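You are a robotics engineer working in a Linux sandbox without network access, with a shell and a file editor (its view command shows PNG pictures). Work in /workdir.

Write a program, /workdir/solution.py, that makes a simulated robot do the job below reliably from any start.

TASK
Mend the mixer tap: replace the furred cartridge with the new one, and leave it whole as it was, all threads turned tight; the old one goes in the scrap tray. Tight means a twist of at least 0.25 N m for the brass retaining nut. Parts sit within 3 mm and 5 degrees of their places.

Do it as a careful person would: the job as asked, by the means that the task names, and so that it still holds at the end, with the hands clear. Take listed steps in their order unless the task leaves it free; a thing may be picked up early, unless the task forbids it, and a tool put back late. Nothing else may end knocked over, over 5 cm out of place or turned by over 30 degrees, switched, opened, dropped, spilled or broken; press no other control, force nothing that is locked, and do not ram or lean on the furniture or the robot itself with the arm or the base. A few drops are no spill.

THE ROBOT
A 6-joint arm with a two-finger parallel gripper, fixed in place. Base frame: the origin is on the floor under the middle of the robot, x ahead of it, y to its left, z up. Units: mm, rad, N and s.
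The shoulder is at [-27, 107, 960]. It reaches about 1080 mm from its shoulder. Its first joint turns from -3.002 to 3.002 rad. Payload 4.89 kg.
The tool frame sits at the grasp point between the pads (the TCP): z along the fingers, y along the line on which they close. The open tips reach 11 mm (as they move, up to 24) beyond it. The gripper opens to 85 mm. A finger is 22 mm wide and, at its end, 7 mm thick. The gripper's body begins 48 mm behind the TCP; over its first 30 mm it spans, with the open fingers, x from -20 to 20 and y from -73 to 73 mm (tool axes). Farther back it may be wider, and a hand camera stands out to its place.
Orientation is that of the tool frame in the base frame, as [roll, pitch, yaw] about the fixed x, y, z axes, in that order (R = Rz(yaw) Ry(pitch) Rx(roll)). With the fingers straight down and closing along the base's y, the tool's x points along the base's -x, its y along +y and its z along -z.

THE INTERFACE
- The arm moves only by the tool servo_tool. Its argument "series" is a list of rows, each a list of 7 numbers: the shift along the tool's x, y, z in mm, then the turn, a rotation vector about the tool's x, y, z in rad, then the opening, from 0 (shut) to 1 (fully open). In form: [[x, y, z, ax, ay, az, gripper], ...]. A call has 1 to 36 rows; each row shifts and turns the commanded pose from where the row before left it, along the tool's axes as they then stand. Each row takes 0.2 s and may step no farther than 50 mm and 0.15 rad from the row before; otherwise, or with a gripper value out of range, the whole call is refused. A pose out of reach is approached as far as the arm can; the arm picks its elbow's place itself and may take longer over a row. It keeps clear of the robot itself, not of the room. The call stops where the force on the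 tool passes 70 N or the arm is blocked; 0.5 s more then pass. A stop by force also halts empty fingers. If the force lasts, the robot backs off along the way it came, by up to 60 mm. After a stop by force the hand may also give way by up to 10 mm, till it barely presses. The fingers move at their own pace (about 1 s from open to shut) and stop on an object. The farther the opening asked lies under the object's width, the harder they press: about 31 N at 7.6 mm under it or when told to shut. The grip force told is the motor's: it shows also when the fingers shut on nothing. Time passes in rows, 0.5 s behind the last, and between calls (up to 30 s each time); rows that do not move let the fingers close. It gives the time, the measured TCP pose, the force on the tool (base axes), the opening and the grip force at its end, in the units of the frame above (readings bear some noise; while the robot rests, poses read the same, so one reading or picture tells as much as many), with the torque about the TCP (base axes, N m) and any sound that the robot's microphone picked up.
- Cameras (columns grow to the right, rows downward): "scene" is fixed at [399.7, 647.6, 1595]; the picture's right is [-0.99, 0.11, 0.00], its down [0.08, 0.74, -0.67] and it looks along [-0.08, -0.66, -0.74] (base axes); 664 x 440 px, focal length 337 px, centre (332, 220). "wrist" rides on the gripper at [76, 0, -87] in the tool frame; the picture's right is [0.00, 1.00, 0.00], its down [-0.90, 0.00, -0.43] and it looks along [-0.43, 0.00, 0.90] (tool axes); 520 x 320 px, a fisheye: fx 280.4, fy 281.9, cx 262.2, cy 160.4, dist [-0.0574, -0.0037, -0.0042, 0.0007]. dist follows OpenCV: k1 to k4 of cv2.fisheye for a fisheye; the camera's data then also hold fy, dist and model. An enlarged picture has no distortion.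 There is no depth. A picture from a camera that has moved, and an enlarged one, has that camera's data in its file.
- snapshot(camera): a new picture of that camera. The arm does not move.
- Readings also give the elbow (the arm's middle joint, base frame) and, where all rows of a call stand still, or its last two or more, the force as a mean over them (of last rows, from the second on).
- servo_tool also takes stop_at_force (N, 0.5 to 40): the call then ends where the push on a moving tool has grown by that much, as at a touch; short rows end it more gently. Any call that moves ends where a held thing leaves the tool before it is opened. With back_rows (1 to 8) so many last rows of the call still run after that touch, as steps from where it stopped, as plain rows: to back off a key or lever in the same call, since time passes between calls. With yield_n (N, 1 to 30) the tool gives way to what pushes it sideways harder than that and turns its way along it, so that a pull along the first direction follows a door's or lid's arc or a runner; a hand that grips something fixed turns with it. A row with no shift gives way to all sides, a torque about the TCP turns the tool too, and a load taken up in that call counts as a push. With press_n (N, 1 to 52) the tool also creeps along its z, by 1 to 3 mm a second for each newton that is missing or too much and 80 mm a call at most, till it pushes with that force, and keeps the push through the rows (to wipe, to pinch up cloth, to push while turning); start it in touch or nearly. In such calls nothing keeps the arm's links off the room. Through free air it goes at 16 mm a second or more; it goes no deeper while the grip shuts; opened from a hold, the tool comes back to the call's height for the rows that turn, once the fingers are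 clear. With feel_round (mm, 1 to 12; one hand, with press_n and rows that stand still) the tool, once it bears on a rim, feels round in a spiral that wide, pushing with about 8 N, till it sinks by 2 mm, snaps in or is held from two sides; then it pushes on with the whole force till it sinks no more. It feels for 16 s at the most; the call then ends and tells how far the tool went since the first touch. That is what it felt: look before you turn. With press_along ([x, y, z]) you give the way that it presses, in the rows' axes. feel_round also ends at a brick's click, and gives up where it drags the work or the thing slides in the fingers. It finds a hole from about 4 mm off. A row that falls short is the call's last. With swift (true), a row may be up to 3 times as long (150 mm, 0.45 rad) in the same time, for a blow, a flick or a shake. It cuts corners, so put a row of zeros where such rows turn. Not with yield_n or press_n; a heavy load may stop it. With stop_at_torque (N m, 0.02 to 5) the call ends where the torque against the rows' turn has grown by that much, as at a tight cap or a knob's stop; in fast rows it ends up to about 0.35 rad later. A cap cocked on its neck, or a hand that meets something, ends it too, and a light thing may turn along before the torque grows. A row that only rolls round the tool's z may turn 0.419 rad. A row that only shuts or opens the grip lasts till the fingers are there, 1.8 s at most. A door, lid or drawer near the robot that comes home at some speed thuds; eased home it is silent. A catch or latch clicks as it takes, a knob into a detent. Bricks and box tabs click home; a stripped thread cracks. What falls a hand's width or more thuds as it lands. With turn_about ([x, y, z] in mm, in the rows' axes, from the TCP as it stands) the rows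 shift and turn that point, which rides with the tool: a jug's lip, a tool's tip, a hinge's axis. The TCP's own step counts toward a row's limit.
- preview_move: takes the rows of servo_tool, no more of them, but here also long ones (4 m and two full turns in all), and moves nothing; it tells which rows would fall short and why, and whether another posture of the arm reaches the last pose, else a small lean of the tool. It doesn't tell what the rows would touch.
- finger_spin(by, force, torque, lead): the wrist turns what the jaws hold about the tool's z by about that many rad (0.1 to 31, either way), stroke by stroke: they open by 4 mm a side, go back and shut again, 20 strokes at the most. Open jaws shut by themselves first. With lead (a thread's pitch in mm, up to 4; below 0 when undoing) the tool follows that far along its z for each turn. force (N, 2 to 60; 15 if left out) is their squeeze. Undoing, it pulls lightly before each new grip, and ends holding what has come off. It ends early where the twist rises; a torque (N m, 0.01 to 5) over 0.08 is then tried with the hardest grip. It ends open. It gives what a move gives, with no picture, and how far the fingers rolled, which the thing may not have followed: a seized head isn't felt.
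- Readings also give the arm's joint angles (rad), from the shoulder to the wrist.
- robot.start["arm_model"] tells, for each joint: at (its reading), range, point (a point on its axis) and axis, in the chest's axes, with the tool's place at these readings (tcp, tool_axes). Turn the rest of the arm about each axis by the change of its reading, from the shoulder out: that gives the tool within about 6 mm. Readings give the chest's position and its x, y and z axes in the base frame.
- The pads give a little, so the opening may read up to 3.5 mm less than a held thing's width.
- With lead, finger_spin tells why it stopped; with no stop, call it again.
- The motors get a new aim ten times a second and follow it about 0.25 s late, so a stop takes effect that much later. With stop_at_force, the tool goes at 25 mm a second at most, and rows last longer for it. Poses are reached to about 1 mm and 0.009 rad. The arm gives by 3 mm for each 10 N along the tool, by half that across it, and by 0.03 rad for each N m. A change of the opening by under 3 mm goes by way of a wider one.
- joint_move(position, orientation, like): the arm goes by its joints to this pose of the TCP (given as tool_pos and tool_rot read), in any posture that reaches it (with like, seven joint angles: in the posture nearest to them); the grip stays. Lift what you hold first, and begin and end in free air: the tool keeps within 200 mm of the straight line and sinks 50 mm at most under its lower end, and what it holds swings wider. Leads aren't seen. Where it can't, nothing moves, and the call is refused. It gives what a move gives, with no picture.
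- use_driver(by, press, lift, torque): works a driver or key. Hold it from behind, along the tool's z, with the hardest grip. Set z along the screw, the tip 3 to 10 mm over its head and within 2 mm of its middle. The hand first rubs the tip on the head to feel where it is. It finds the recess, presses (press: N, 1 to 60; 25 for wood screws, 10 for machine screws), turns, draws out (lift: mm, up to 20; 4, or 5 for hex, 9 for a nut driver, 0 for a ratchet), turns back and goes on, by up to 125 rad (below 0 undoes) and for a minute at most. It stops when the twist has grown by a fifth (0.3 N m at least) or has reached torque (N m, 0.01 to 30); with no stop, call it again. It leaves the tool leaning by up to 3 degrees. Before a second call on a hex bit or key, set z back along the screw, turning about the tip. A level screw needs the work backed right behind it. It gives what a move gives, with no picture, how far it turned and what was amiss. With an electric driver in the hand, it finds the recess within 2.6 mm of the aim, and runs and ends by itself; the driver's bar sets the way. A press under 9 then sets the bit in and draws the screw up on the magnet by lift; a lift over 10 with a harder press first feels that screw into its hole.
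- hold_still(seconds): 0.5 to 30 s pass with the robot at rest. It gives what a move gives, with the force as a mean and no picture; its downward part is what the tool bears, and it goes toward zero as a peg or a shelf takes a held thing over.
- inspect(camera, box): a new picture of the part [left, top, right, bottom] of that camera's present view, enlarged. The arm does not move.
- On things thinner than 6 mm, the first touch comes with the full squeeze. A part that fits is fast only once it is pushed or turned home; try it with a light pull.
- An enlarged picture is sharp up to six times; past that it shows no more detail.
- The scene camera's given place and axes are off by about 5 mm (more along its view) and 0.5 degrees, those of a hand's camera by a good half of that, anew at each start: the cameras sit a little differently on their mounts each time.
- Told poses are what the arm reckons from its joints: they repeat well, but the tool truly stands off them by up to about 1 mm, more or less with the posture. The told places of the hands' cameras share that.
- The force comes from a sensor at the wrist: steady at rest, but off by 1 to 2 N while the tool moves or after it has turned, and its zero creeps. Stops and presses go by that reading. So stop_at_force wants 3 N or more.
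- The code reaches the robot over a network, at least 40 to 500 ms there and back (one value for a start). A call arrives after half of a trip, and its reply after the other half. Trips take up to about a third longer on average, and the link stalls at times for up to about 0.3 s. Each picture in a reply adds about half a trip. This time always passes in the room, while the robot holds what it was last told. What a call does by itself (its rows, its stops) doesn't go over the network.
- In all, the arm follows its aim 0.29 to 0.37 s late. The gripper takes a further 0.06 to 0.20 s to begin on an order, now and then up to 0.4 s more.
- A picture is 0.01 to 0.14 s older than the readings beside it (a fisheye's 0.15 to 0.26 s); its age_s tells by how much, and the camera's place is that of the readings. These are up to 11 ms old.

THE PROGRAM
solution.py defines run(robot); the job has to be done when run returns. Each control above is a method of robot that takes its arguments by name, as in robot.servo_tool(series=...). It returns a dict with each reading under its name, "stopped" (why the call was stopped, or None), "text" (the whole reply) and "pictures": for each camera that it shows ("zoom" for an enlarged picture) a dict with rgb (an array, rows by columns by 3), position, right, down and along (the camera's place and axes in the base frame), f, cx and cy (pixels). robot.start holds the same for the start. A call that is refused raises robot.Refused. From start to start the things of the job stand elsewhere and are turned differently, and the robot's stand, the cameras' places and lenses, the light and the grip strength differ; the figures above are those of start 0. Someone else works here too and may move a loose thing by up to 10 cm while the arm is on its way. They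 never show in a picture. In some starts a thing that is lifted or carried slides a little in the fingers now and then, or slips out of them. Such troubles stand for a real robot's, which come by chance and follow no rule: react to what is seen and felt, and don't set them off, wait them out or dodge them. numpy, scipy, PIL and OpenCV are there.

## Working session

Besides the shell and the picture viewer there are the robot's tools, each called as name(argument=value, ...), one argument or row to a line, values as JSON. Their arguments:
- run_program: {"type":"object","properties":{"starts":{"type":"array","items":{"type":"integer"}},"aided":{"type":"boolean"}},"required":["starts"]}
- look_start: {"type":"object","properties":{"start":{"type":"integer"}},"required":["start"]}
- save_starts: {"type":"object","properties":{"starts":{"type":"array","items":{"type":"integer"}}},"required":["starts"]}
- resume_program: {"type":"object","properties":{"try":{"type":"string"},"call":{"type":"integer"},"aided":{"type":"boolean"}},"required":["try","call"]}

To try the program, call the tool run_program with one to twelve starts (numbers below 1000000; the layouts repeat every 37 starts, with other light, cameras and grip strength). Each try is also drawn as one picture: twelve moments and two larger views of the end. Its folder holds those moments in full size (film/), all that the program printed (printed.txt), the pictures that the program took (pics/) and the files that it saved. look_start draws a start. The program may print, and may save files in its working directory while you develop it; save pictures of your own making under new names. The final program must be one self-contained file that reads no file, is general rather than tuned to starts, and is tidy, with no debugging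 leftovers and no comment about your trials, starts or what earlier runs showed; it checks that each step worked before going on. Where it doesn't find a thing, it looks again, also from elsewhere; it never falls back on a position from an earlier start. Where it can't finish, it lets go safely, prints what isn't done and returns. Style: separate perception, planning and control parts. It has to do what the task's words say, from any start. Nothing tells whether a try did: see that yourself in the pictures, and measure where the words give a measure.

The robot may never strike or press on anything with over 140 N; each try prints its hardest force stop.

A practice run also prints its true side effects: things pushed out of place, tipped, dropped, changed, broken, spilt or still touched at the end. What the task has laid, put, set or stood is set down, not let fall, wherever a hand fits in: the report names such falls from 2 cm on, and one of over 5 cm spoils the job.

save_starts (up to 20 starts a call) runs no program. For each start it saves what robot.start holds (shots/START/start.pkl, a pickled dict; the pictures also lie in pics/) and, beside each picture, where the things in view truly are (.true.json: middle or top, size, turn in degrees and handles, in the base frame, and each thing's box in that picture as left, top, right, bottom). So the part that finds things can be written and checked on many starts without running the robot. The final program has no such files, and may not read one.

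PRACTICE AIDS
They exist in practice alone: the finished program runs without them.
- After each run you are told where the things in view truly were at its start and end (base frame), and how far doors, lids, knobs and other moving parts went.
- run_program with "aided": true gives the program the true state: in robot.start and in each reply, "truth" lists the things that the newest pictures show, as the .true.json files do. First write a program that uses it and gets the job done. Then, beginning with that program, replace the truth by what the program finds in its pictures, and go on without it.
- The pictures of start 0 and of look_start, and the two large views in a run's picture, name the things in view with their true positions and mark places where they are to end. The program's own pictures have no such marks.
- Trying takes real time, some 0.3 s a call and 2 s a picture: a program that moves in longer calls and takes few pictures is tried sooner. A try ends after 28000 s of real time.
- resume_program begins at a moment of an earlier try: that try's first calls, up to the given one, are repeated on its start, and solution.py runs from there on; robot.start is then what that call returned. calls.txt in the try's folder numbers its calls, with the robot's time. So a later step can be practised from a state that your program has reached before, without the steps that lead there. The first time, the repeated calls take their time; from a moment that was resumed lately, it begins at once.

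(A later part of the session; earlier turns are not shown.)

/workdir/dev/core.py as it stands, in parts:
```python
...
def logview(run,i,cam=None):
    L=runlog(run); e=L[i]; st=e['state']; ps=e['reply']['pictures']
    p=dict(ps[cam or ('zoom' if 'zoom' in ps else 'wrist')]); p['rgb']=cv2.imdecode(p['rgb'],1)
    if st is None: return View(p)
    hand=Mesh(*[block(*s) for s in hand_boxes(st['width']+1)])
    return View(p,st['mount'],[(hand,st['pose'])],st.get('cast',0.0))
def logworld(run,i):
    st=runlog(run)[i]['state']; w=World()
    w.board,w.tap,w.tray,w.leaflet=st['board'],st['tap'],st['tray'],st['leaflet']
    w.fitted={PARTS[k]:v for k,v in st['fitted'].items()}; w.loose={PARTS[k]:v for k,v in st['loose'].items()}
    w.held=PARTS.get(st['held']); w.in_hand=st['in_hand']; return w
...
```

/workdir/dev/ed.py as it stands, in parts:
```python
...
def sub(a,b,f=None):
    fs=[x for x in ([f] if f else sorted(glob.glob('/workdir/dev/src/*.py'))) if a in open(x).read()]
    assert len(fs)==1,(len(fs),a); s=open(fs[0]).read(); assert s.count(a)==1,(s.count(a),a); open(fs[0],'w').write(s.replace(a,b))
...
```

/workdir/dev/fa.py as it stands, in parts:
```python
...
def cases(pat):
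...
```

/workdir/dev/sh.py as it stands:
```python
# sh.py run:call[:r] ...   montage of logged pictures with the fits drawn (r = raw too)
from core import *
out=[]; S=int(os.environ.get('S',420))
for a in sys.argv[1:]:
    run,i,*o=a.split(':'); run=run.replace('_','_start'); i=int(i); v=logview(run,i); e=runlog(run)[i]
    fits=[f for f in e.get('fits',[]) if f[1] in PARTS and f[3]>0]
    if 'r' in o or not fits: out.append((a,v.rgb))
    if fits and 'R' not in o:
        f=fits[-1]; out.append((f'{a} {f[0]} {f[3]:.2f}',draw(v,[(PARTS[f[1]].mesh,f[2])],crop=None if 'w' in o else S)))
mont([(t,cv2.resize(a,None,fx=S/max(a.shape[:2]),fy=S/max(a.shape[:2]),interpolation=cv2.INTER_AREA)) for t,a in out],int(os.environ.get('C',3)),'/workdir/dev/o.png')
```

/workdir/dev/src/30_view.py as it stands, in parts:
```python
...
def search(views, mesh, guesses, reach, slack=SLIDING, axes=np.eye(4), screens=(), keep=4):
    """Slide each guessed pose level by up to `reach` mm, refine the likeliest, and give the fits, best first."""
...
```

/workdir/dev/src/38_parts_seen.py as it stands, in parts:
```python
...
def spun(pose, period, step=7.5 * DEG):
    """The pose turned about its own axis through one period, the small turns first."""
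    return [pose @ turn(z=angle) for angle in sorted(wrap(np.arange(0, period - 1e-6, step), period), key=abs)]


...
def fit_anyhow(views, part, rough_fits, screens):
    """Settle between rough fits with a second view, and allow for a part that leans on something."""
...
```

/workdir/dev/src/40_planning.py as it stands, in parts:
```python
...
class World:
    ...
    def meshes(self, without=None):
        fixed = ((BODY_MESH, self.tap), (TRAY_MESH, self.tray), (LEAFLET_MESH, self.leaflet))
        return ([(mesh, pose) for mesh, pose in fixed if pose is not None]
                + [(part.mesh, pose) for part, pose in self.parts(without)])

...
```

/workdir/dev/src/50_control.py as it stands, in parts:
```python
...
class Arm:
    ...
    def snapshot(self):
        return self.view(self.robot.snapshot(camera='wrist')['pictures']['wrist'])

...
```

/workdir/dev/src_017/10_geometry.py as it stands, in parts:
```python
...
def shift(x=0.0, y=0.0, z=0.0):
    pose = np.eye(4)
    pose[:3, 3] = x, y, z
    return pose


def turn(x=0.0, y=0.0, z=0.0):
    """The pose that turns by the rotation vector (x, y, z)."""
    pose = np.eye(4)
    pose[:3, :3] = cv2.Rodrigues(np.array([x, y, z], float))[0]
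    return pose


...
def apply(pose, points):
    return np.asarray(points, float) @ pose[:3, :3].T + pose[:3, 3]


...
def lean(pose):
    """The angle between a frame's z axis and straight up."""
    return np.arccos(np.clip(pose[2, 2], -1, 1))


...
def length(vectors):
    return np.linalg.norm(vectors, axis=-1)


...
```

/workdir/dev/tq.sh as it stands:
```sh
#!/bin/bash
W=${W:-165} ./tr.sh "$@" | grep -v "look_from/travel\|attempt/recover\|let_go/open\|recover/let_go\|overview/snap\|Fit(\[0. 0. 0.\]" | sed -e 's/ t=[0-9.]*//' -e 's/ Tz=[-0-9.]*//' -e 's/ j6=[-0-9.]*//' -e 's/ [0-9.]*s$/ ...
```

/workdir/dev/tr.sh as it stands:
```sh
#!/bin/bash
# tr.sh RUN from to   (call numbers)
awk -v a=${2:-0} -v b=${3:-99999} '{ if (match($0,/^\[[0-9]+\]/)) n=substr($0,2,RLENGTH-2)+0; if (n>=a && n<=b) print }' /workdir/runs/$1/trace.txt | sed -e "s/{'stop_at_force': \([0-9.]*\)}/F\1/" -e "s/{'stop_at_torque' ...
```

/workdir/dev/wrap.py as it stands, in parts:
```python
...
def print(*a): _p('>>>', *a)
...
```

```bash
cd /workdir/dev; grep -n "Setback\|DROP" ../runs/021_start26/trace.txt | cut -c1-150 | head -20; grep -n "unscrew\|turn_nut" ../runs/021_start26/trace.txt | cut -c1-200 | sed -e 's/ t=[0-9.]*//' | head -60
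```

```text
131:[80] set_down/travel n7  t=165.2 p=[911.5, -211.6, 822.2] F=[0.0, 0.0, -0.1] Tz=-0.01 w=64.1 j6=0.382 thud DROP: the held thing left the tool 
132:>>> DROP 80 dome [  85. -220.   74.]
133:>>> Setback (take off the dome): the part has slipped from the fingers.
192:[130] lift_off/take_off n5  t=278.3 p=[816.8, -427.4, 944.8] F=[1.1, 4.7, -4.4] Tz=-0.06 w=51.9 j6=-1.976  DROP: the held thing left the tool 
193:>>> DROP 130 retaining nut [ -0.   0. 196.]
194:>>> Setback (take off the retaining nut): the part has slipped from the fingers.
219:>>> Setback (take off the retaining nut): the nut does not turn.
244:[162] set_down/travel n7  t=360.4 p=[806.1, -316.8, 972.7] F=[0.8, 2.6, -3.3] Tz=-0.03 w=51.9 j6=-1.182 thud DROP: the held thing left the tool 
245:>>> DROP 162 retaining nut [ 86. -71. 224.]
246:>>> Setback (take off the retaining nut): the part has slipped from the fingers.
297:[197] scrap/travel n13  t=444.1 p=[711.5, -524.8, 946.5] F=[0.9, 2.7, -2.7] Tz=-0.03 w=44.7 j6=-0.398 thud DROP: the held thing left the tool 
298:>>> DROP 197 furred cartridge [  6. 144. 198.]
299:>>> Setback (put the furred cartridge in the scrap tray): the part has slipped from the fingers.
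156:[94] unscrew/advance n3  p=[817.0, -427.3, 900.6] F=[-1.0, 0.8, -0.2] Tz=0.04 w=42.0 j6=2.211   
157:[95] turn_nut/roll n12 {'stop_at_torque': 0.7} p=[816.9, -427.2, 901.1] F=[1.7, 4.9, -3.3] Tz=0.01 w=42.0 j6=0.12   
158:[96] turn_nut/roll n10 {'stop_at_torque': 0.7} p=[817.0, -427.4, 901.6] F=[0.7, 0.7, -6.1] Tz=-0.09 w=42.0 j6=-1.981   
164:[102] unscrew/advance n3  p=[816.5, -427.1, 901.9] F=[-0.7, -5.8, 3.0] Tz=0.03 w=42.0 j6=2.215   
165:[103] turn_nut/roll n12 {'stop_at_torque': 0.7} p=[817.4, -427.6, 902.4] F=[2.7, -1.2, -2.9] Tz=-0.07 w=42.0 j6=0.124   
166:[104] turn_nut/roll n10 {'stop_at_torque': 0.7} p=[817.0, -426.6, 902.9] F=[5.6, 1.4, -6.2] Tz=-0.08 w=42.0 j6=-1.97   
173:[111] unscrew/advance n3  p=[816.6, -427.2, 902.3] F=[-1.6, -1.6, 0.1] Tz=0.04 w=42.0 j6=2.204   
174:[112] turn_nut/roll n12 {'stop_at_torque': 0.7} p=[817.2, -427.2, 902.8] F=[3.8, 2.0, -6.7] Tz=-0.07 w=42.0 j6=0.11   
175:[113] turn_nut/roll n10 {'stop_at_torque': 0.7} p=[817.1, -426.9, 903.3] F=[0.0, 4.9, -8.0] Tz=-0.08 w=42.0 j6=-1.977   
179:[117] unscrew/advance n3  p=[816.7, -427.3, 903.7] F=[-0.7, -2.7, 2.8] Tz=0.03 w=42.0 j6=2.208   
180:[118] turn_nut/roll n12 {'stop_at_torque': 0.7} p=[816.9, -427.0, 904.2] F=[0.8, 2.8, -2.2] Tz=-0.06 w=42.0 j6=0.11   
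181:[119] turn_nut/roll n10 {'stop_at_torque': 0.7} p=[816.9, -426.9, 904.7] F=[2.6, 3.3, -4.0] Tz=-0.08 w=42.0 j6=-1.976   
182:[120] unscrew/advance n3  p=[816.9, -426.9, 904.7] F=[1.5, 4.2, -12.1] Tz=-0.02 w=42.0 j6=-1.976   
183:[121] unscrew/advance n3  p=[816.9, -426.8, 904.7] F=[1.3, 4.7, -5.6] Tz=-0.01 w=42.0 j6=-1.976   
187:[125] unscrew/advance n3  p=[816.8, -427.0, 905.0] F=[-1.0, -2.5, 0.0] Tz=0.04 w=42.0 j6=2.21   
188:[126] turn_nut/roll n12 {'stop_at_torque': 0.7} p=[817.0, -426.9, 905.5] F=[3.6, 1.8, -4.5] Tz=-0.08 w=42.0 j6=0.115   
189:[127] turn_nut/roll n10 {'stop_at_torque': 0.7} p=[816.4, -427.1, 907.6] F=[1.2, 4.6, -4.6] Tz=-0.05 w=42.0 j6=-1.977   
190:[128] unscrew/advance n3  p=[816.7, -427.1, 910.4] F=[1.4, 4.4, -4.9] Tz=-0.05 w=42.0 j6=-1.976   
217:[145] unscrew/advance n3  p=[816.1, -427.2, 905.3] F=[0.0, -2.7, -0.5] Tz=0.01 w=42.0 j6=2.19   
218:[146] turn_nut/roll n12 {'stop_at_torque': 0.7} p=[816.4, -426.8, 905.3] F=[0.5, 2.3, -3.0] Tz=-0.13 w=42.0 j6=0.112  stopped in row 12: the torque grew by the amount asked; the commanded 
238:[156] unscrew/advance n3  p=[815.7, -426.7, 907.2] F=[-0.6, 0.2, -1.0] Tz=-0.01 w=42.0 j6=2.22   
239:[157] turn_nut/roll n12 {'stop_at_torque': 0.7} p=[816.0, -426.3, 906.6] F=[3.7, 1.0, -2.2] Tz=-0.02 w=42.0 j6=0.124   
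240:[158] turn_nut/roll n10 {'stop_at_torque': 0.7} p=[815.9, -426.1, 907.5] F=[1.7, 4.0, -5.1] Tz=-0.04 w=42.0 j6=-1.97   
241:[159] unscrew/advance n3  p=[816.0, -426.2, 910.3] F=[1.4, 4.0, -5.5] Tz=-0.05 w=42.0 j6=-1.969   
```

```bash
cd /workdir/dev; cat src/38_parts_seen.py | sed -n 1,140p | grep -v '^$' | head -0; python ed.py search best_of steadied fit_standing fit_anyhow ways_to_perch ways_to_lie World
```

```text
def search(views, mesh, guesses, reach, slack=SLIDING, axes=np.eye(4), screens=(), keep=4):
    """Slide each guessed pose level by up to `reach` mm, refine the likeliest, and give the fits, best first."""
    view = views[0]
    edges = EdgeMap(view, apply(guesses[0], mesh.middle))
    scored = []
    for pose in guesses:
        score, offset = edges.best_shift(Outline(view, mesh, pose, screens, spacing=3.5), pose, reach)
        middle = apply(pose, mesh.middle)
        scored.append((score, shift(*view.on_level(view.project(middle) + offset, middle[2]) - middle) @ pose))
    scored.sort(key=lambda entry: -entry[0])
    fits = [refine(views, mesh, pose, slack, axes, screens) for _, pose in scored[:keep]]
    return sorted(fits, key=lambda fit: -fit.evidence)

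def best_of(view, part, fits, screens):
    fits = [fit for fit in fits if colour_agrees(view, part, fit.pose, screens)]
    if not fits:
        return Fit(np.eye(4))
    best = max(fits, key=lambda fit: fit.evidence)
    if part is RING:
        best.pose = align_teeth(view, best.pose)
    elif part in (OLD, NEW):
        best.pose = align_marks(view, part, best.pose)
    return best

def steadied(view, part, fit, believed):
    """Keep what a picture cannot tell: the turn by whole periods, and the distance of a part that has not moved."""
    middle = apply(fit.pose, part.mesh.middle)
    sight, offset = unit(middle - view.eye), apply(believed, part.mesh.middle) - middle
    farther = offset @ sight
    if abs(farther) < (8 if part is RING else 3) and length(offset - farther * sight) < 1.3:
        fit.pose = shift(*farther * sight) @ fit.pose
    angle = heading(inverse(fit.pose) @ believed)
    fit.pose = fit.pose @ turn(z=angle - wrap(angle, part.period))
    return fit

def fit_standing(view, part, pose, screens):
    """A part that stands about where it is believed to."""
    fits = search([view], part.mesh, spun(pose, part.period)[:5], 12, screens=screens, keep=2)
    return steadied(view, part, best_of(view, part, fits, screens), pose)

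def fit_anyhow(views, part, rough_fits, screens):
    """Settle between rough fits with a second view, and allow for a part that leans on something."""
    fits = [refine(views, part.mesh, fit.pose, FREE, screens=screens, spread=3) for fit in rough_fits]
    for angles in ((12 * DEG, 24 * DEG), (6 * DEG,)):
        best = max(fits, key=lambda fit: fit.evidence).pose
        sight = unit(views[0].eye - apply(best, part.mesh.middle))
        guesses = [shift(*sight * nearer) @ pose for pose in [best, *rocked(part.mesh, best, angles)]
                   for nearer in (-6, 0, 6)]
        guesses.sort(key=lambda pose: -judge(views, part.mesh, pose, screens, spread=1.5).evidence)
        fits += [refine(views, part.mesh, pose, FREE, screens=screens) for pose in guesses[:3]]
    return best_of(views[0], part, fits, screens)

def ways_to_perch(part, seat):
    return [shift(z=above) @ pose for upright in spun(seat, part.period, 15 * DEG)
            for pose in [upright, *rocked(part.mesh, upright, (16 * DEG, 32 * DEG))]
            for above in range(0, int(TAP_HEIGHT - part.seat), 9)]

def ways_to_lie(part, point):
    attitudes = spun(np.eye(4), part.period)
    for fall in part.falls:
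        attitudes += [spin @ fall for spin in spun(np.eye(4), part.period if fall is ON_HEAD else 2 * np.pi)]
    return [resting(part.mesh, attitude, point) for attitude in attitudes]

class World:
    """Where everything is believed to be."""

    def __init__(self):
        self.board = self.tap = self.tray = self.leaflet = None
        self.fitted = {part: shift(z=part.seat) for part in (OLD, NUT, DOME, RING, LEVER)}   # in the tap's frame
        self.loose = {}
        self.held = self.in_hand = None
        self.bumps = []    # where something unknown was met while putting a part down
        self.misses = []   # the tool poses of grasps that have just failed

    @property
    def level(self):
        return self.board[2, 3]

    def seat(self, part):
        return self.tap @ shift(z=part.seat)

    def enter(self, part, pose):
        """Note where a part has been seen."""
        self.forget(part)
        local = inverse(self.tap) @ pose
        if on_axis(part, local):
            height = local[2, 3] if local[2, 3] > part.seat + 2.4 else part.seat
            self.fitted[part] = shift(z=height) @ turn(z=heading(local))
        else:
            self.loose[part] = pose

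    def forget(self, part):
        self.fitted.pop(part, None)
        self.loose.pop(part, None)

    def tap_mesh(self, without=None):
        return Mesh.joined([(BODY_MESH, np.eye(4))]
                           + [(part.mesh, pose) for part, pose in self.fitted.items() if part is not without])

    def parts(self, without=None):
        poses = {**{part: self.tap @ pose for part, pose in self.fitted.items()}, **self.loose}
        return [(part, pose) for part, pose in poses.items() if part is not without]

    def meshes(self, without=None):
        fixed = ((BODY_MESH, self.tap), (TRAY_MESH, self.tray), (LEAFLET_MESH, self.leaflet))
        return ([(mesh, pose) for mesh, pose in fixed if pose is not None]
                + [(part.mesh, pose) for part, pose in self.parts(without)])

    def things(self, without=None):
        groups = [(BODY_SOLIDS, self.tap), (TRAY_SOLIDS, self.tray), ([box(*LEAFLET)], self.leaflet),
                  (WALLS, self.board), *(([drum(30, (0, 40))], bump) for bump in self.bumps)]
        return Obstacles(groups + [(part.solids, pose) for part, pose in self.parts(without)])

    def ground(self):
        return Obstacles([([box(*BOARD), box(*BENCH)], self.board)])

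    def on_bench(self, point):
        x, y, _ = apply(inverse(self.board), point)
        return BENCH[0][0] < x < BENCH[0][1] + 10 and abs(y) < BENCH[1][1]

    def surface_under(self, point):
        """The point, dropped onto the tap's plate, the tray's floor, the board or the table."""
        for frame, (xs, ys, zs) in ((self.tap, PLATE), (self.tray, TRAY_BOTTOM), (self.board, BOARD)):
            if frame is not None:
                x, y, _ = apply(inverse(frame), point)
                if xs[0] < x < xs[1] and ys[0] < y < ys[1]:
                    return apply(frame, (x, y, zs[1]))
        return np.r_[point[:2], self.level + BOARD[2][0]]

    def grounded(self, part, pose, eye):
        """A seen pose, moved along the line of sight onto the surface if it is all but there."""
        middle = apply(pose, part.mesh.middle)
        gap = part.mesh.lowest(pose) - self.surface_under(middle)[2]
        return shift(*-gap * (eye - middle) / (eye - middle)[2]) @ pose if abs(gap) < 2.5 else pose

    def inset(self, point):
        """How far the point lies inside the board's edge."""
        x, y, _ = apply(inverse(self.board), point)
        return min(x - BOARD[0][0], BOARD[0][1] - x, BOARD[1][1] - abs(y))

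    def in_tray(self, part):
        if self.tray is None or part not in self.loose:
            return False
        local = apply(inverse(self.tray) @ self.loose[part], part.mesh.corners)
        return (abs(local[:, :2]) < (TRAY_BOTTOM[0][1], TRAY_BOTTOM[1][1])).all() and local[:, 2].min() < 8
```

```bash
cd /workdir; cat > solution.py <<'E'
import numpy as np, cv2
def run(robot):
    g=27/85
    def show(t,r): print(t,r['tool_pos'][2],r['ft_force'][2],r['torque'][2],r['stopped'] or '',r.get('heard') or '')
    def go(t,rows,**k): show(t,robot.servo_tool(series=[r+[g] for r in rows]+[[0]*6+[g]],**k))
    def tr():
        r=robot.snapshot(camera='scene'); print([(t['name'][-8:],t['centre'],t['yaw'],t['tilt']) for t in r.get('truth') or [] if 'centre' in t and ('nut' in t['name'] or 'body' in t['name'])])
    tr()
    go('pull',[[0,0,-2.5,0,0,0]])
    go('back',[[0,0,2,0,0,0]])
    for i in range(10): go('turn',[[0,0,0,0,0,-0.03]])
    tr()
    go('pull',[[0,0,-2.5,0,0,0]])
E
```

```text
(no output)
```

resume_program(
  try="021_start26",
  call=145,
  aided=true,
)

```text
start 26: the program ran to its end; ended at 336 s after 15 calls; force stops 0; side effects: mixer nut is still touched; picture: runs/024_start26/film.png
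truly, at the start (base frame, mm): new cartridge middle [710.0, -313.0, 780.0], turned 120.0 degrees; chrome dome cover middle [817.0, -427.0, 888.0], turned -135.0 degrees; tap lever middle [799.0, -409.0, 923.0], turned -135.0 degrees; scrap tray top [712.0, -525.0, 753.0], turned -78.0 degrees
truly, at the end (base frame, mm): new cartridge middle [710.0, -313.0, 780.0], turned 120.0 degrees; heat limiter ring middle [609.0, -530.0, 754.0], turned -134.0 degrees; brass retaining nut middle [817.0, -426.0, 893.0], turned 4.0 degrees; chrome dome cover middle [911.0, -211.0, 762.0], turned -135.0 degrees; tap lever middle [845.0, -271.0, 770.0], turned -135.0 degrees; furred cartridge middle [817.0, -426.0, 887.0], turned -135.0 degrees; mixer tap body middle [800.0, -410.0, 812.0], turned -135.0 degrees; tap repair work board middle [799.0, -410.0, 744.0], turned -135.0 degrees; scrap tray middle [712.0, -525.0, 764.0], turned -78.0 degrees; mixer tap leaflet middle [1008.0, -620.0, 873.0], turned -149.0 degrees; parcel work board middle [856.0, -466.0, 602.0], turned -135.0 degrees
[('ning nut', [817.0, -427.0, 890.0], -14.0, 0), ('tap body', [800.0, -410.0, 812.0], -135.0, 0)]
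pull 908.1 -1.0 -0.01  
back 906.2 -0.8 -0.01  
turn 906.0 -0.8 -0.01  
turn 906.7 -1.3 -0.01  
turn 906.4 -0.9 0.0  
turn 906.2 -0.8 0.0  
turn 906.0 -1.0 0.0  
turn 906.2 -1.2 -0.01  
turn 905.9 -0.7 -0.02  
turn 906.2 -0.8 -0.01  
turn 905.8 -0.8 -0.01  
turn 906.7 -1.5 -0.01  
[('ning nut', [817.0, -426.0, 891.0], 4.0, 0), ('tap body', [800.0, -410.0, 812.0], -135.0, 0)]
pull 908.5 -1.0 0.0
```

resume_program(
  try="021_start26",
  call=94,
  aided=true,
)

```text
start 26: the program ran to its end; ended at 214 s after 15 calls; force stops 0; side effects: mixer nut is still touched; picture: runs/025_start26/film.png
truly, at the start (base frame, mm): new cartridge middle [710.0, -313.0, 780.0], turned 120.0 degrees; chrome dome cover middle [817.0, -427.0, 888.0], turned -135.0 degrees; tap lever middle [799.0, -409.0, 923.0], turned -135.0 degrees; scrap tray top [712.0, -525.0, 753.0], turned -78.0 degrees
truly, at the end (base frame, mm): new cartridge middle [710.0, -313.0, 780.0], turned 120.0 degrees; heat limiter ring middle [609.0, -530.0, 754.0], turned -134.0 degrees; brass retaining nut middle [817.0, -427.0, 885.0], turned -118.0 degrees; chrome dome cover middle [911.0, -212.0, 762.0], turned -135.0 degrees; tap lever middle [845.0, -272.0, 770.0], turned -135.0 degrees; furred cartridge middle [817.0, -427.0, 887.0], turned -135.0 degrees; mixer tap body middle [800.0, -411.0, 812.0], turned -135.0 degrees; tap repair work board middle [799.0, -410.0, 744.0], turned -135.0 degrees; scrap tray middle [712.0, -525.0, 764.0], turned -78.0 degrees; mixer tap leaflet middle [1008.0, -620.0, 873.0], turned -149.0 degrees; parcel work board middle [856.0, -466.0, 602.0], turned -135.0 degrees
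[('ning nut', [817.0, -427.0, 885.0], -135.0, 0), ('tap body', [800.0, -411.0, 812.0], -135.0, 0)]
pull 900.5 -5.9 -0.07  
back 900.5 -1.7 -0.02  
turn 900.5 -1.1 -0.12  
turn 900.6 -1.1 0.01  
turn 900.6 -1.8 -0.08  
turn 900.6 -1.8 0.03  
turn 900.6 -1.9 0.05  
turn 900.6 -1.9 0.02  
turn 900.6 -2.1 0.02  
turn 900.6 -1.7 0.04  
turn 900.6 -1.6 -0.05  
turn 900.6 -1.0 0.03  
[('ning nut', [817.0, -427.0, 885.0], -118.0, 0), ('tap body', [800.0, -411.0, 812.0], -135.0, 0)]
pull 900.6 -9.6 0.04
```

```bash
cd /workdir; cat > solution.py <<'E'
import numpy as np, cv2
def run(robot):
    g=27/85
    def show(t,r): print(t,r['tool_pos'][2],r['ft_force'][2],r['torque'][2],r['joint angles'][-1],(r['stopped'] or '')[:20],r.get('heard') or ''); return r
    def go(t,rows,**k): return show(t,robot.servo_tool(series=[r+[g] for r in rows]+[[0]*6+[g]],**k))
    def tr():
        r=robot.snapshot(camera='scene'); print([(t['name'][-8:],t['centre'],t['yaw'],t['tilt']) for t in r.get('truth') or [] if 'centre' in t and ('nut' in t['name'] or 'body' in t['name'])])
    if robot.start['clock']<300: go('push',[[0,0,2,0,0,0]])
    for i in range(8):
        if go('turn',[[0,0,-.045,0,0,-0.19]]*3,stop_at_torque=0.3)['stopped']: break
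    tr()
    for i in range(4): go('pull',[[0,0,-1,0,0,0]])
E
```

```text
(no output)
```

resume_program(
  try="021_start26",
  call=145,
  aided=true,
)

```text
start 26: the program ran to its end; ended at 325 s after 6 calls; force stops 0; side effects: mixer nut is still touched; picture: runs/026_start26/film.png
truly, at the start (base frame, mm): new cartridge middle [710.0, -313.0, 780.0], turned 120.0 degrees; chrome dome cover middle [817.0, -427.0, 888.0], turned -135.0 degrees; tap lever middle [799.0, -409.0, 923.0], turned -135.0 degrees; scrap tray top [712.0, -525.0, 753.0], turned -78.0 degrees
truly, at the end (base frame, mm): new cartridge middle [710.0, -313.0, 780.0], turned 120.0 degrees; heat limiter ring middle [609.0, -530.0, 754.0], turned -134.0 degrees; brass retaining nut middle [817.0, -426.0, 890.0], turned -9.0 degrees; chrome dome cover middle [911.0, -212.0, 762.0], turned -135.0 degrees; tap lever middle [845.0, -271.0, 770.0], turned -135.0 degrees; furred cartridge middle [817.0, -426.0, 887.0], turned -124.0 degrees; mixer tap body middle [797.0, -413.0, 812.0], turned -124.0 degrees; tap repair work board middle [799.0, -410.0, 744.0], turned -135.0 degrees; scrap tray middle [712.0, -525.0, 764.0], turned -78.0 degrees; mixer tap leaflet middle [1008.0, -620.0, 873.0], turned -149.0 degrees; parcel work board middle [856.0, -466.0, 602.0], turned -135.0 degrees
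turn 905.3 0.4 0.04 2.098 stopped in row 3: th 
[('ning nut', [817.0, -426.0, 890.0], -9.0, 0), ('tap body', [797.0, -412.0, 812.0], -124.0, 0)]
pull 905.2 -1.8 0.03 2.108  
pull 905.2 -3.4 0.02 2.11  
pull 905.2 -4.7 0.01 2.11  
pull 905.3 -7.0 0.01 2.11
```

resume_program(
  try="021_start26",
  call=125,
  aided=true,
)

```text
start 26: the program ran to its end; ended at 288 s after 14 calls; force stops 0; side effects: mixer nut is still touched; picture: runs/027_start26/film.png
truly, at the start (base frame, mm): new cartridge middle [710.0, -313.0, 780.0], turned 120.0 degrees; chrome dome cover middle [817.0, -427.0, 888.0], turned -135.0 degrees; tap lever middle [799.0, -409.0, 923.0], turned -135.0 degrees; scrap tray top [712.0, -525.0, 753.0], turned -78.0 degrees
truly, at the end (base frame, mm): new cartridge middle [710.0, -313.0, 780.0], turned 120.0 degrees; heat limiter ring middle [609.0, -530.0, 754.0], turned -134.0 degrees; brass retaining nut middle [816.0, -427.0, 892.0], turned 6.0 degrees; chrome dome cover middle [911.0, -212.0, 762.0], turned -135.0 degrees; tap lever middle [845.0, -271.0, 770.0], turned -135.0 degrees; furred cartridge middle [817.0, -427.0, 887.0], turned -135.0 degrees; scrap tray top [712.0, -525.0, 753.0], turned -78.0 degrees; mixer tap body middle [800.0, -410.0, 812.0], turned -135.0 degrees; tap repair work board middle [799.0, -410.0, 744.0], turned -135.0 degrees; scrap tray middle [712.0, -525.0, 764.0], turned -78.0 degrees; mixer tap leaflet middle [1008.0, -620.0, 873.0], turned -149.0 degrees; parcel work board middle [856.0, -466.0, 602.0], turned -135.0 degrees
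push 905.1 4.5 0.04 2.21  
turn 905.2 2.3 -0.04 1.648  
turn 905.3 2.2 -0.06 1.073  
turn 905.5 1.8 -0.05 0.504  
turn 905.6 1.6 -0.01 -0.068  
turn 905.6 3.5 -0.04 -0.639  
turn 905.6 3.5 -0.04 -1.211  
turn 905.6 3.6 -0.02 -1.78  
turn 905.5 3.7 -0.02 -2.346  
[('ning nut', [817.0, -427.0, 890.0], 6.0, 0), ('tap body', [800.0, -410.0, 812.0], -135.0, 0)]
pull 905.6 2.3 -0.02 -2.347  
pull 905.6 -0.3 -0.01 -2.344  
pull 906.8 -1.3 -0.03 -2.353  
pull 907.9 -1.5 -0.01 -2.353
```

```bash
cd /workdir/dev; for r in 021_start4 021_start12 021_start11 021_start26; do echo == $r; n=$(grep ">>> DROP" ../runs/$r/trace.txt | tail -1 | awk '{print $3}'); W=150 ./tq.sh $r $n $((n+24)) | grep -v "TRUE mixer\|TRUE tap repair\|TRUE parcel" | head -24; done
```

```text
== 021_start4
[123] set_down/travel n4 p=[754.5 -300.5 971.4] F=[0.3 1.0 -0.5] w=64.4 DROP: the held thing left the tool 
>>> DROP 123 dome [ 33. 55. 223.]
>>> Setback (take off the dome): the part has slipped from the fingers.
[128] look
 TRUE chrome dome cover [806.0 -289.0 909.0] -139.0 38 [878.0 940.0]
[130] look
 * fit_anyhow dome -> Fit([ 730. -286.1 781.8] b[60.9 61.9 33. ] h1.2 l89.0 q=0.38/0.33 seen=649)
 * examine dome -> None
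[138] look
[140] look
 * fit_anyhow dome -> Fit([ 585.6 -376.3 756.5] b[ 99. 227.7 7.7] h90.5 l98.7 q=0.38/0.21 seen=419)
 * examine dome -> None
[142] look
[144] look
 * fit_anyhow dome -> Fit([ 805.1 -172. 779.3] b[ 88.7 -71.9 30.5] h-2.2 l120.2 q=0.42/0.19 seen=410)
 * examine dome -> None
[146] look
== 021_start12
[169] bring/travel n13 p=[851.7 -319.3 947.8] F=[-1.5 1.1 0.4] w=45.6 DROP: the held thing left the tool 
>>> DROP 169 new cartridge [ 1. -1. 199.]
>>> Setback (fit the new cartridge): the part has slipped from the fingers.
[174] look
 TRUE new cartridge [874.0 -327.0 895.0] -121.0 71 [859.0 931.0]
[176] look
 * fit_anyhow new cartridge -> Fit([ 846.7 -311.2 852.2] b[ 10.8 -2.9 103.9] h-61.7 l8.3 q=0.24/0.20 seen=791)
 * examine new cartridge -> None
[178] look
[180] look
 * fit_anyhow new cartridge -> Fit([ 876.5 -327.2 894.5] b[-21.6 -13. 146.2] h109.5 l110.7 q=0.49/0.46 seen=669)
 * examine new cartridge -> None
[182] look
 * fit_standing new cartridge -> Fit([ 844.7 -310.8 894.2] b[ 12.4 -1.8 145.9] h174.9 l0.1 q=0.24/0.21 seen=282)
 * examine new cartridge -> None
[190] look
 * examine new cartridge -> None
[192] look
 * examine new cartridge -> None
== 021_start11
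[203] bring/travel n8 p=[782.2 -368.9 971.6] F=[-0.7 0.1 -0.3] w=51.9 thud DROP: the held thing left the tool 
>>> DROP 203 retaining nut [ 17. 34. 221.]
>>> Setback (fit the retaining nut): the part has slipped from the fingers.
[208] look
 TRUE heat limiter ring [730.0 -385.0 754.0] -134.0 0 [749.0 760.0]
 TRUE brass retaining nut [703.0 -418.0 771.0] 53.0 127 [749.0 793.0]
 TRUE scrap tray [690.0 -506.0 764.0] -135.0 0 [749.0 779.0]
[210] look
 * examine retaining nut -> None
[212] look
 * examine retaining nut -> None
[214] look
 * examine retaining nut -> None
[222] look
[224] look
 * fit_anyhow retaining nut -> Fit([ 703.9 -420. 759.7] b[ 36.2 125.5 9.1] h-170.8 l4.3 q=0.43/0.40 seen=926)
 * examine retaining nut -> None
[226] look
 * examine retaining nut -> None
== 021_start26
[197] scrap/travel n13 p=[711.5 -524.8 946.5] F=[0.9 2.7 -2.7] w=44.7 thud DROP: the held thing left the tool 
>>> DROP 197 furred cartridge [ 6. 144. 198.]
>>> Setback (put the furred cartridge in the scrap tray): the part has slipped from the fingers.
[202] look
 TRUE furred cartridge [749.0 -542.0 779.0] 126.0 76 [748.0 810.0]
 TRUE scrap tray [721.0 -566.0 764.0] -104.0 0 [749.0 779.0]
 * fit_standing furred cartridge -> Fit([ 700.9 -522.7 893.1] b[ 14.7 149.5 144.4] h23.6 l0.3 q=0.25/0.18 seen=230)
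[204] look
 * fit_anyhow furred cartridge -> Fit([ 759. -533.5 781.4] b[-34. 116.1 32.7] h173.0 l102.1 q=0.46/0.38 seen=588)
 * examine furred cartridge -> None
[212] look
 * examine furred cartridge -> None
[214] look
 * examine furred cartridge -> None
[216] look
[218] look
 * fit_anyhow furred cartridge -> Fit([ 837.2 -226.4 789.5] b[ 127.3 -156.6 40.8] h-95.1 l103.0 q=0.25/0.21 seen=456)
 * examine furred cartridge -> None
[220] look
```

```bash
cd /workdir/dev; S=380 C=4 python sh.py 021_4:128:r 021_12:174:r 021_12:180 021_11:208:r 021_11:222:r 021_11:224 021_26:202:r 021_26:204
```

```text
(no output)
```

View /workdir/dev/o.png

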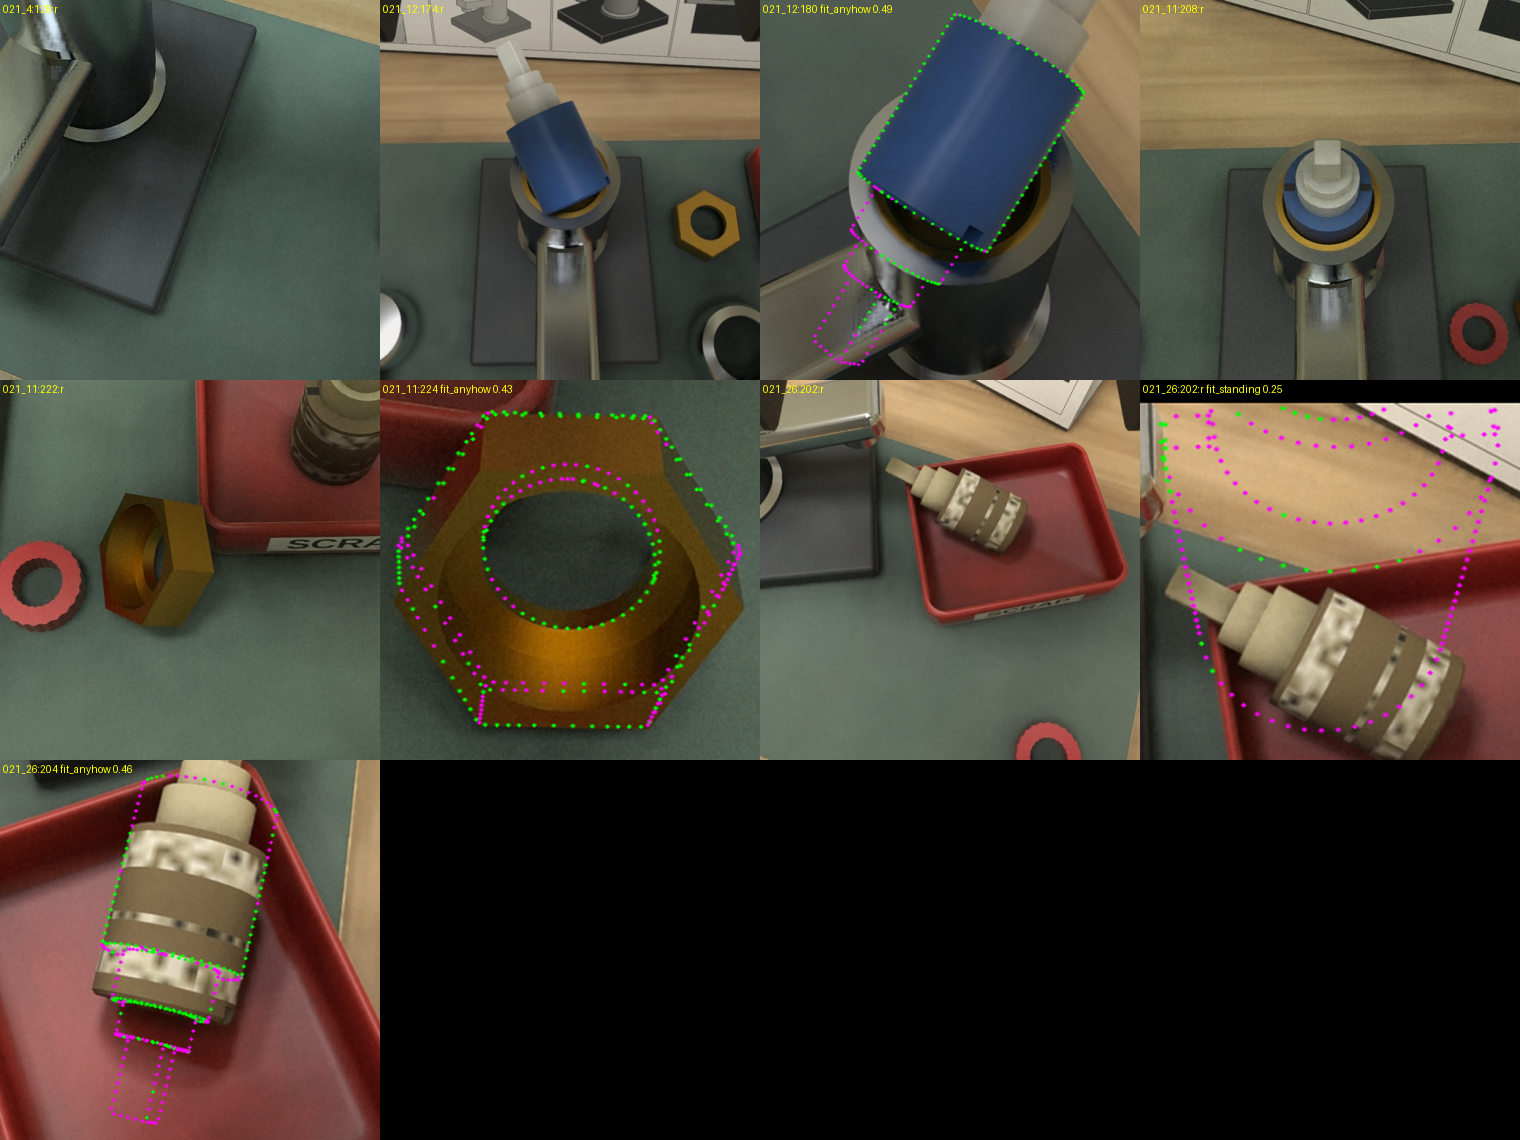

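```bash
cd /workdir/dev; python ed.py refine judge rocked spun resting Fit EdgeMap on_axis colour_agrees; cat ed.py; cat fa.py
```

```text
def refine(views, mesh, pose, slack=SLIDING, axes=np.eye(4), screens=(), spread=2.0):
    """Draw the mesh onto the nearest edges. `slack` is how far it may shift and turn along the given axes."""
    pivot = moved_to(axes, apply(pose, mesh.middle))
    held = inverse(pivot) @ pose
    slack = np.array(slack, float)
    nudges = np.diag([0.1, 0.1, 0.1, 0.002, 0.002, 0.002])

    def posed(change):
        return pivot @ shift(*change[:3]) @ turn(*change[3:]) @ held

    change = np.zeros(6)
    for width in np.geomspace(spread, 0.4, 4):
        outlines = [Outline(view, mesh, posed(change), screens) for view in views]
        for _ in range(4):
            stiffness, pull = np.diag(slack ** -2), -change / slack ** 2
            now, nudged = posed(change), [posed(change + nudge) for nudge in nudges]
            for o in outlines:
                offsets, worth = o.nearest_edges(now, width)
                pixels = o.pixels(now)
                rates = np.array([((o.pixels(p) - pixels) * o.normals).sum(1) for p in nudged]).T / np.diag(nudges)
                weights = worth * o.lengths / (4 * (width * o.scale) ** 2)
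                stiffness = stiffness + rates.T * weights @ rates
                pull = pull + rates.T * weights @ offsets
            change += np.linalg.solve(stiffness, pull)
    return judge(views, mesh, posed(change), screens)

def judge(views, mesh, pose, screens=(), spread=0.6):
    seen = found = weakest = 0.0
    for view in views:
        o = Outline(view, mesh, pose, screens)
        worth = o.nearest_edges(pose, spread)[1]
        expected, met = (o.normals.T * weights @ o.normals for weights in (o.lengths, o.lengths * worth))
        seen += np.trace(expected)
        found += np.trace(met)
        weakest += np.trace(expected) * np.linalg.eigvals(np.linalg.solve(expected + np.eye(2), met)).real.min()
    return Fit(pose, found / max(seen, 40), weakest / max(seen, 40), seen)

def rocked(mesh, pose, angles):
    """The pose leant by these angles in eight directions about the mesh's middle."""
    middle = shift(*apply(pose, mesh.middle))
    return [middle @ turn(angle * np.cos(way), angle * np.sin(way)) @ inverse(middle) @ pose
            for angle in angles for way in np.arange(8) * np.pi / 4]

def spun(pose, period, step=7.5 * DEG):
    """The pose turned about its own axis through one period, the small turns first."""
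    return [pose @ turn(z=angle) for angle in sorted(wrap(np.arange(0, period - 1e-6, step), period), key=abs)]

def resting(mesh, attitude, point):
    """The pose in which a mesh with this attitude rests on a level surface, its middle over the point."""
    attitude = moved_to(attitude, (0, 0, 0))
    return moved_to(attitude, point - np.r_[apply(attitude, mesh.middle)[:2], mesh.lowest(attitude)])

class Fit:
    pose: np.ndarray
    quality: float = 0.0   # the share of the expected edges that was found
    weakest: float = 0.0   # the same for the edges of the direction that fares worst
    seen: float = 0.0      # the length of the expected edges

    @property
    def evidence(self):
        """Millimetres of edge found beyond what clutter would give."""
        return ((self.quality + self.weakest) / 2 - 0.28) * self.seen

class EdgeMap:
    """A small copy of a view that tells, for eight directions, where edges run."""

    def __init__(self, view, point):
        self.shrink = min(1.0, 1.1 / view.pixels_per_mm(point))
        small = cv2.resize(view.log, None, fx=self.shrink, fy=self.shrink, interpolation=cv2.INTER_AREA)
        dx, dy = (cv2.Scharr(small, cv2.CV_32F, *order) / 32 for order in ((1, 0), (0, 1)))
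        total = (dx ** 2 + dy ** 2).sum(-1)
        self.layers = []
        for angle in np.arange(8) * np.pi / 8:
            slope = ((dx * float(np.cos(angle)) + dy * float(np.sin(angle))) ** 2).sum(-1)
            clear = slope / (slope + 6 * (total - slope) + (2 * FAINT_EDGE) ** 2)
            self.layers.append(cv2.GaussianBlur(clear, (0, 0), 0.7) - 0.5 * cv2.blur(clear, (13, 13)))

    def best_shift(self, outline, pose, reach):
        """Slide the outline over the picture by up to `reach` mm: the best score and its shift in pixels."""
        span = int(reach * outline.scale * self.shrink) + 1
        layers = [np.pad(layer, span + 1) for layer in self.layers]
        cells = np.round((outline.pixels(pose) + 0.5) * self.shrink - 0.5).astype(int) + 1
        kinds = np.round(np.arctan2(outline.normals[:, 1], outline.normals[:, 0]) * 8 / np.pi).astype(int) % 8
        score = np.zeros((2 * span + 1,) * 2, np.float32)
        for (x, y), kind, weight in zip(cells, kinds, outline.lengths):
            score += float(weight) * layers[kind][y:y + 2 * span + 1, x:x + 2 * span + 1]
        _, best, _, cell = cv2.minMaxLoc(score)
        return best - 0.12 * outline.lengths.sum(), (np.array(cell) - span) / self.shrink

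def on_axis(part, pose):
    """Whether a part with this pose in the tap's frame has at least entered its close fit."""
    return length(place(pose)[:2]) < 2.4 and lean(pose) < 4 * DEG and -3 < pose[2, 3] - part.seat < part.entry

def colour_agrees(view, part, pose, screens):
    """Whether the surface of a part in this pose shows the part's colour."""
    radii, heights = (part.width / 2 - 1, part.width / 2 - 3), np.linspace(*part.band, 4)
    points = apply(pose, np.concatenate([loop(r, z)[::3] for r in radii for z in heights]))
    colours = sample(view.log, view.project(points[view.shows(points, screens)]))
    if len(colours) < 10:
        return False
    return tinted(colours, part.tint).mean() > 0.25 if part.tint else tinted(colours, 'blue').mean() < 0.25

import glob
def sub(a,b,f=None):
    fs=[x for x in ([f] if f else sorted(glob.glob('/workdir/dev/src/*.py'))) if a in open(x).read()]
    assert len(fs)==1,(len(fs),a); s=open(fs[0]).read(); assert s.count(a)==1,(s.count(a),a); open(fs[0],'w').write(s.replace(a,b))
def repl(name,text):
    """replace a whole def (by its 'def name(' line) with text"""
    hits=[]
    for f in sorted(glob.glob('/workdir/dev/src/*.py')):
        L=open(f).read().split('\n')
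        hits+=[(f,L,i) for i,l in enumerate(L) if l.strip().startswith(f'def {name}(')]
    assert len(hits)==1,(name,len(hits)); f,L,i=hits[0]; ind=len(L[i])-len(L[i].lstrip()); j=i+1
    while j<len(L) and (not L[j].strip() or len(L[j])-len(L[j].lstrip())>ind): j+=1
    if text.strip():
        while not L[j-1].strip(): j-=1
        L[i:j]=text.strip('\n').split('\n')
    else: L[i:j]=[]
    open(f,'w').write('\n'.join(L))
if __name__=='__main__':
    import sys
    for name in sys.argv[1:]:
      for f in sorted(glob.glob('/workdir/dev/src/*.py')):
        L=open(f).read().split('\n')
        for i,l in enumerate(L):
            if l.strip().startswith((f'def {name}(',f'class {name}:')):
                ind=len(l)-len(l.lstrip()); j=i+1
                while j<len(L) and (not L[j].strip() or len(L[j])-len(L[j].lstrip())>ind): j+=1
                print('\n'.join(L[i:j]).rstrip()+'\n')
from core import *
def weakest(views,mesh,pose,screens):
    A=[];
    r=[]
    F=np.zeros((2,2)); S=np.zeros((2,2)); qs=[]
    for v in views:
        o=Outline(v,mesh,pose,screens); w=o.nearest_edges(pose,0.6)[1]
        f=(o.normals.T*(o.lengths*w))@o.normals; s=(o.normals.T*o.lengths)@o.normals+np.eye(2)
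        r.append(np.linalg.eigvals(np.linalg.solve(s,f)).real.min()); qs.append((o.lengths@w)/max(40,o.lengths.sum()))
    return np.mean(r),min(qs)
def cases(pat):
  for d in sorted(glob.glob(f'/workdir/runs/{pat}*')):
    run=d.split('/')[-1]; L=runlog(run); T={}
    for i,e in enumerate(L):
        for t in e['reply'].get('truth') or []:
            if 'centre' in t: T[t['name']]=t
        for f in e.get('fits',[]):
            if f[0]=='fit_anyhow' and f[3]>0:
                part=PARTS[f[1]]; j=max(k for k in range(i) if L[k]['name']=='inspect')
                yield run,j,i,part,f[2],f[3],T[TRUE[part.name]]
if __name__=='__main__':
  R={}
  for run,j,i,part,pose,q,t in cases(sys.argv[1]):
    w=logworld(run,i); views=[logview(run,j),logview(run,i)]
    err=length(apply(pose,part.mesh.middle)-t['centre']); wk,mq=weakest(views,part.mesh,pose,w.meshes(without=part))
    pts=apply(pose,part.mesh.corners[::3]); th=w.things(without=part); pen=np.mean([th.gap(as_balls([p]))<-0.5 for p in pts])
    if q>.33: R.setdefault((part.name,err<6),[]).append(f'{q:.2f}/{wk:.2f}'+(f'/p{pen:.2f}' if pen else '')+(f'({run[9:]}:{i})' if (err<6 and not convincing(part,Fit(pose,q,0))) else ''))
  for k in sorted(R): print(k,' '.join(sorted(R[k],reverse=not k[1])[:24]))
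```

```bash
cd /workdir/dev; cp -r src src_021; cat > p.py <<'E'
from ed import *
sub('''def ways_to_lie(part, point):''','''def ways_to_tumble(part, middle, count=100):
    """Poses with this middle, their axes spread evenly over all directions."""
    axes = [turn(z=n * 137.5 * DEG) @ turn(y=np.arccos(1 - (2 * n + 1) / count)) for n in range(count)]
    return [shift(*middle) @ pose @ shift(*-part.mesh.middle)
            for axis in axes for pose in spun(axis, part.period, 20 * DEG)]


def ways_to_lie(part, point):''')
E
python p.py; cat > fb.py <<'E'
from fa import *
import time
n=0
for pat in sys.argv[1:]:
  for run,j,i,part,pose,q,t in cases(pat):
    if not .33<q<.6: continue
    w=logworld(run,i); views=[logview(run,j),logview(run,i)]; sc=w.meshes(without=part)
    err=length(apply(pose,part.mesh.middle)-t['centre'])
    if err>40:
        n+=1
        if n%3: continue
    t0=time.time()
    fits=search(views,part.mesh,ways_to_tumble(part,apply(pose,part.mesh.middle)),30,FREE,screens=sc,keep=8)
    f=fit_anyhow(views,part,fits[:4],sc)
    print(run,i,part.name,f'q {q:.2f} err {err:.0f} -> {f.quality:.2f}/{f.weakest:.2f} err {length(apply(f.pose,part.mesh.middle)-t["centre"]):.0f} lean {lean(f.pose)/DEG:.0f} true {t["tilt"]} {time.time()-t0:.0f}s',flush=True)
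E
export OMP_NUM_THREADS=1; (timeout 560 python fb.py 021 > fb1.txt &  timeout 560 python fb.py 018 019 > fb2.txt; wait); cat fb1.txt fb2.txt
```

```text
021_start10 388 dome q 0.39 err 128 -> 0.54/0.49 err 103 lean 93 true 134 4s
021_start10 402 dome q 0.37 err 7 -> 0.76/0.72 err 1 lean 134 true 134 6s
021_start10 418 dome q 0.39 err 386 -> 0.38/0.35 err 386 lean 88 true 134 3s
021_start10 439 dome q 0.39 err 403 -> 0.32/0.23 err 418 lean 144 true 134 3s
021_start11 224 retaining nut q 0.43 err 3 -> 0.79/0.75 err 2 lean 127 true 127 6s
021_start11 254 retaining nut q 0.44 err 4 -> 0.80/0.77 err 2 lean 127 true 127 7s
021_start12 180 new cartridge q 0.49 err 38 -> 0.51/0.48 err 38 lean 111 true 71 10s
021_start18 398 lever q 0.40 err 853 -> 0.39/0.36 err 843 lean 5 true 175 18s
021_start18 445 lever q 0.39 err 781 -> 0.39/0.05 err 774 lean 111 true 175 14s
021_start18 469 lever q 0.36 err 794 -> 0.18/0.08 err 802 lean 106 true 175 11s
021_start18 501 lever q 0.42 err 816 -> 0.39/0.37 err 808 lean 82 true 175 12s
021_start26 204 furred cartridge q 0.46 err 27 -> 0.75/0.73 err 1 lean 77 true 76 7s
021_start26 266 furred cartridge q 0.44 err 125 -> 0.73/0.12 err 151 lean 70 true 76 4s
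021_start28 177 retaining nut q 0.33 err 27 -> 0.88/0.86 err 0 lean 0 true 0 5s
021_start28 556 lever q 0.38 err 138 -> 0.39/0.30 err 139 lean 99 true 0 12s
021_start4 144 dome q 0.42 err 184 -> 0.46/0.34 err 167 lean 113 true 38 3s
021_start4 156 dome q 0.38 err 143 -> 0.41/0.38 err 158 lean 95 true 38 4s
021_start4 168 dome q 0.39 err 182 -> 0.37/0.18 err 180 lean 94 true 38 3s
021_start4 181 dome q 0.36 err 308 -> 0.38/0.20 err 325 lean 74 true 38 3s
021_start4 195 dome q 0.46 err 210 -> 0.46/0.41 err 211 lean 97 true 38 3s
021_start4 213 dome q 0.57 err 211 -> 0.78/0.56 err 222 lean 87 true 38 2s
021_start9 64 lever q 0.41 err 269 -> 0.40/0.31 err 261 lean 12 true 175 24s
018_start15 223 retaining nut q 0.40 err 15 -> 0.87/0.81 err 1 lean 38 true 38 7s
018_start15 237 retaining nut q 0.51 err 10 -> 0.88/0.86 err 1 lean 38 true 38 6s
018_start15 450 limiter ring q 0.58 err 907 -> 0.42/0.32 err 901 lean 10 true 180 2s
018_start15 514 limiter ring q 0.47 err 921 -> 0.50/0.41 err 935 lean 114 true 180 3s
018_start15 562 limiter ring q 0.48 err 888 -> 0.43/0.36 err 894 lean 121 true 180 3s
018_start21 354 lever q 0.56 err 2 -> 0.57/0.55 err 4 lean 91 true 90 15s
018_start21 366 lever q 0.40 err 272 -> 0.56/0.23 err 255 lean 82 true 90 14s
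018_start21 378 lever q 0.34 err 95 -> 0.33/0.07 err 127 lean 73 true 90 15s
018_start21 390 lever q 0.49 err 319 -> 0.46/0.08 err 311 lean 69 true 90 12s
018_start21 409 lever q 0.59 err 2 -> 0.59/0.56 err 2 lean 91 true 90 15s
018_start21 464 lever q 0.58 err 3 -> 0.63/0.60 err 2 lean 94 true 90 13s
018_start27 216 new cartridge q 0.37 err 36 -> 0.37/0.34 err 37 lean 91 true 89 11s
019_start3 135 retaining nut q 0.49 err 13 -> 0.89/0.88 err 1 lean 22 true 22 5s
019_start5 491 lever q 0.43 err 148 -> 0.39/0.15 err 145 lean 96 true 0 18s
019_start5 509 lever q 0.36 err 296 -> 0.33/0.22 err 297 lean 112 true 0 11s
019_start5 531 lever q 0.35 err 73 -> 0.34/0.06 err 99 lean 72 true 0 15s
019_start5 543 lever q 0.37 err 297 -> 0.32/0.22 err 299 lean 113 true 0 13s
```

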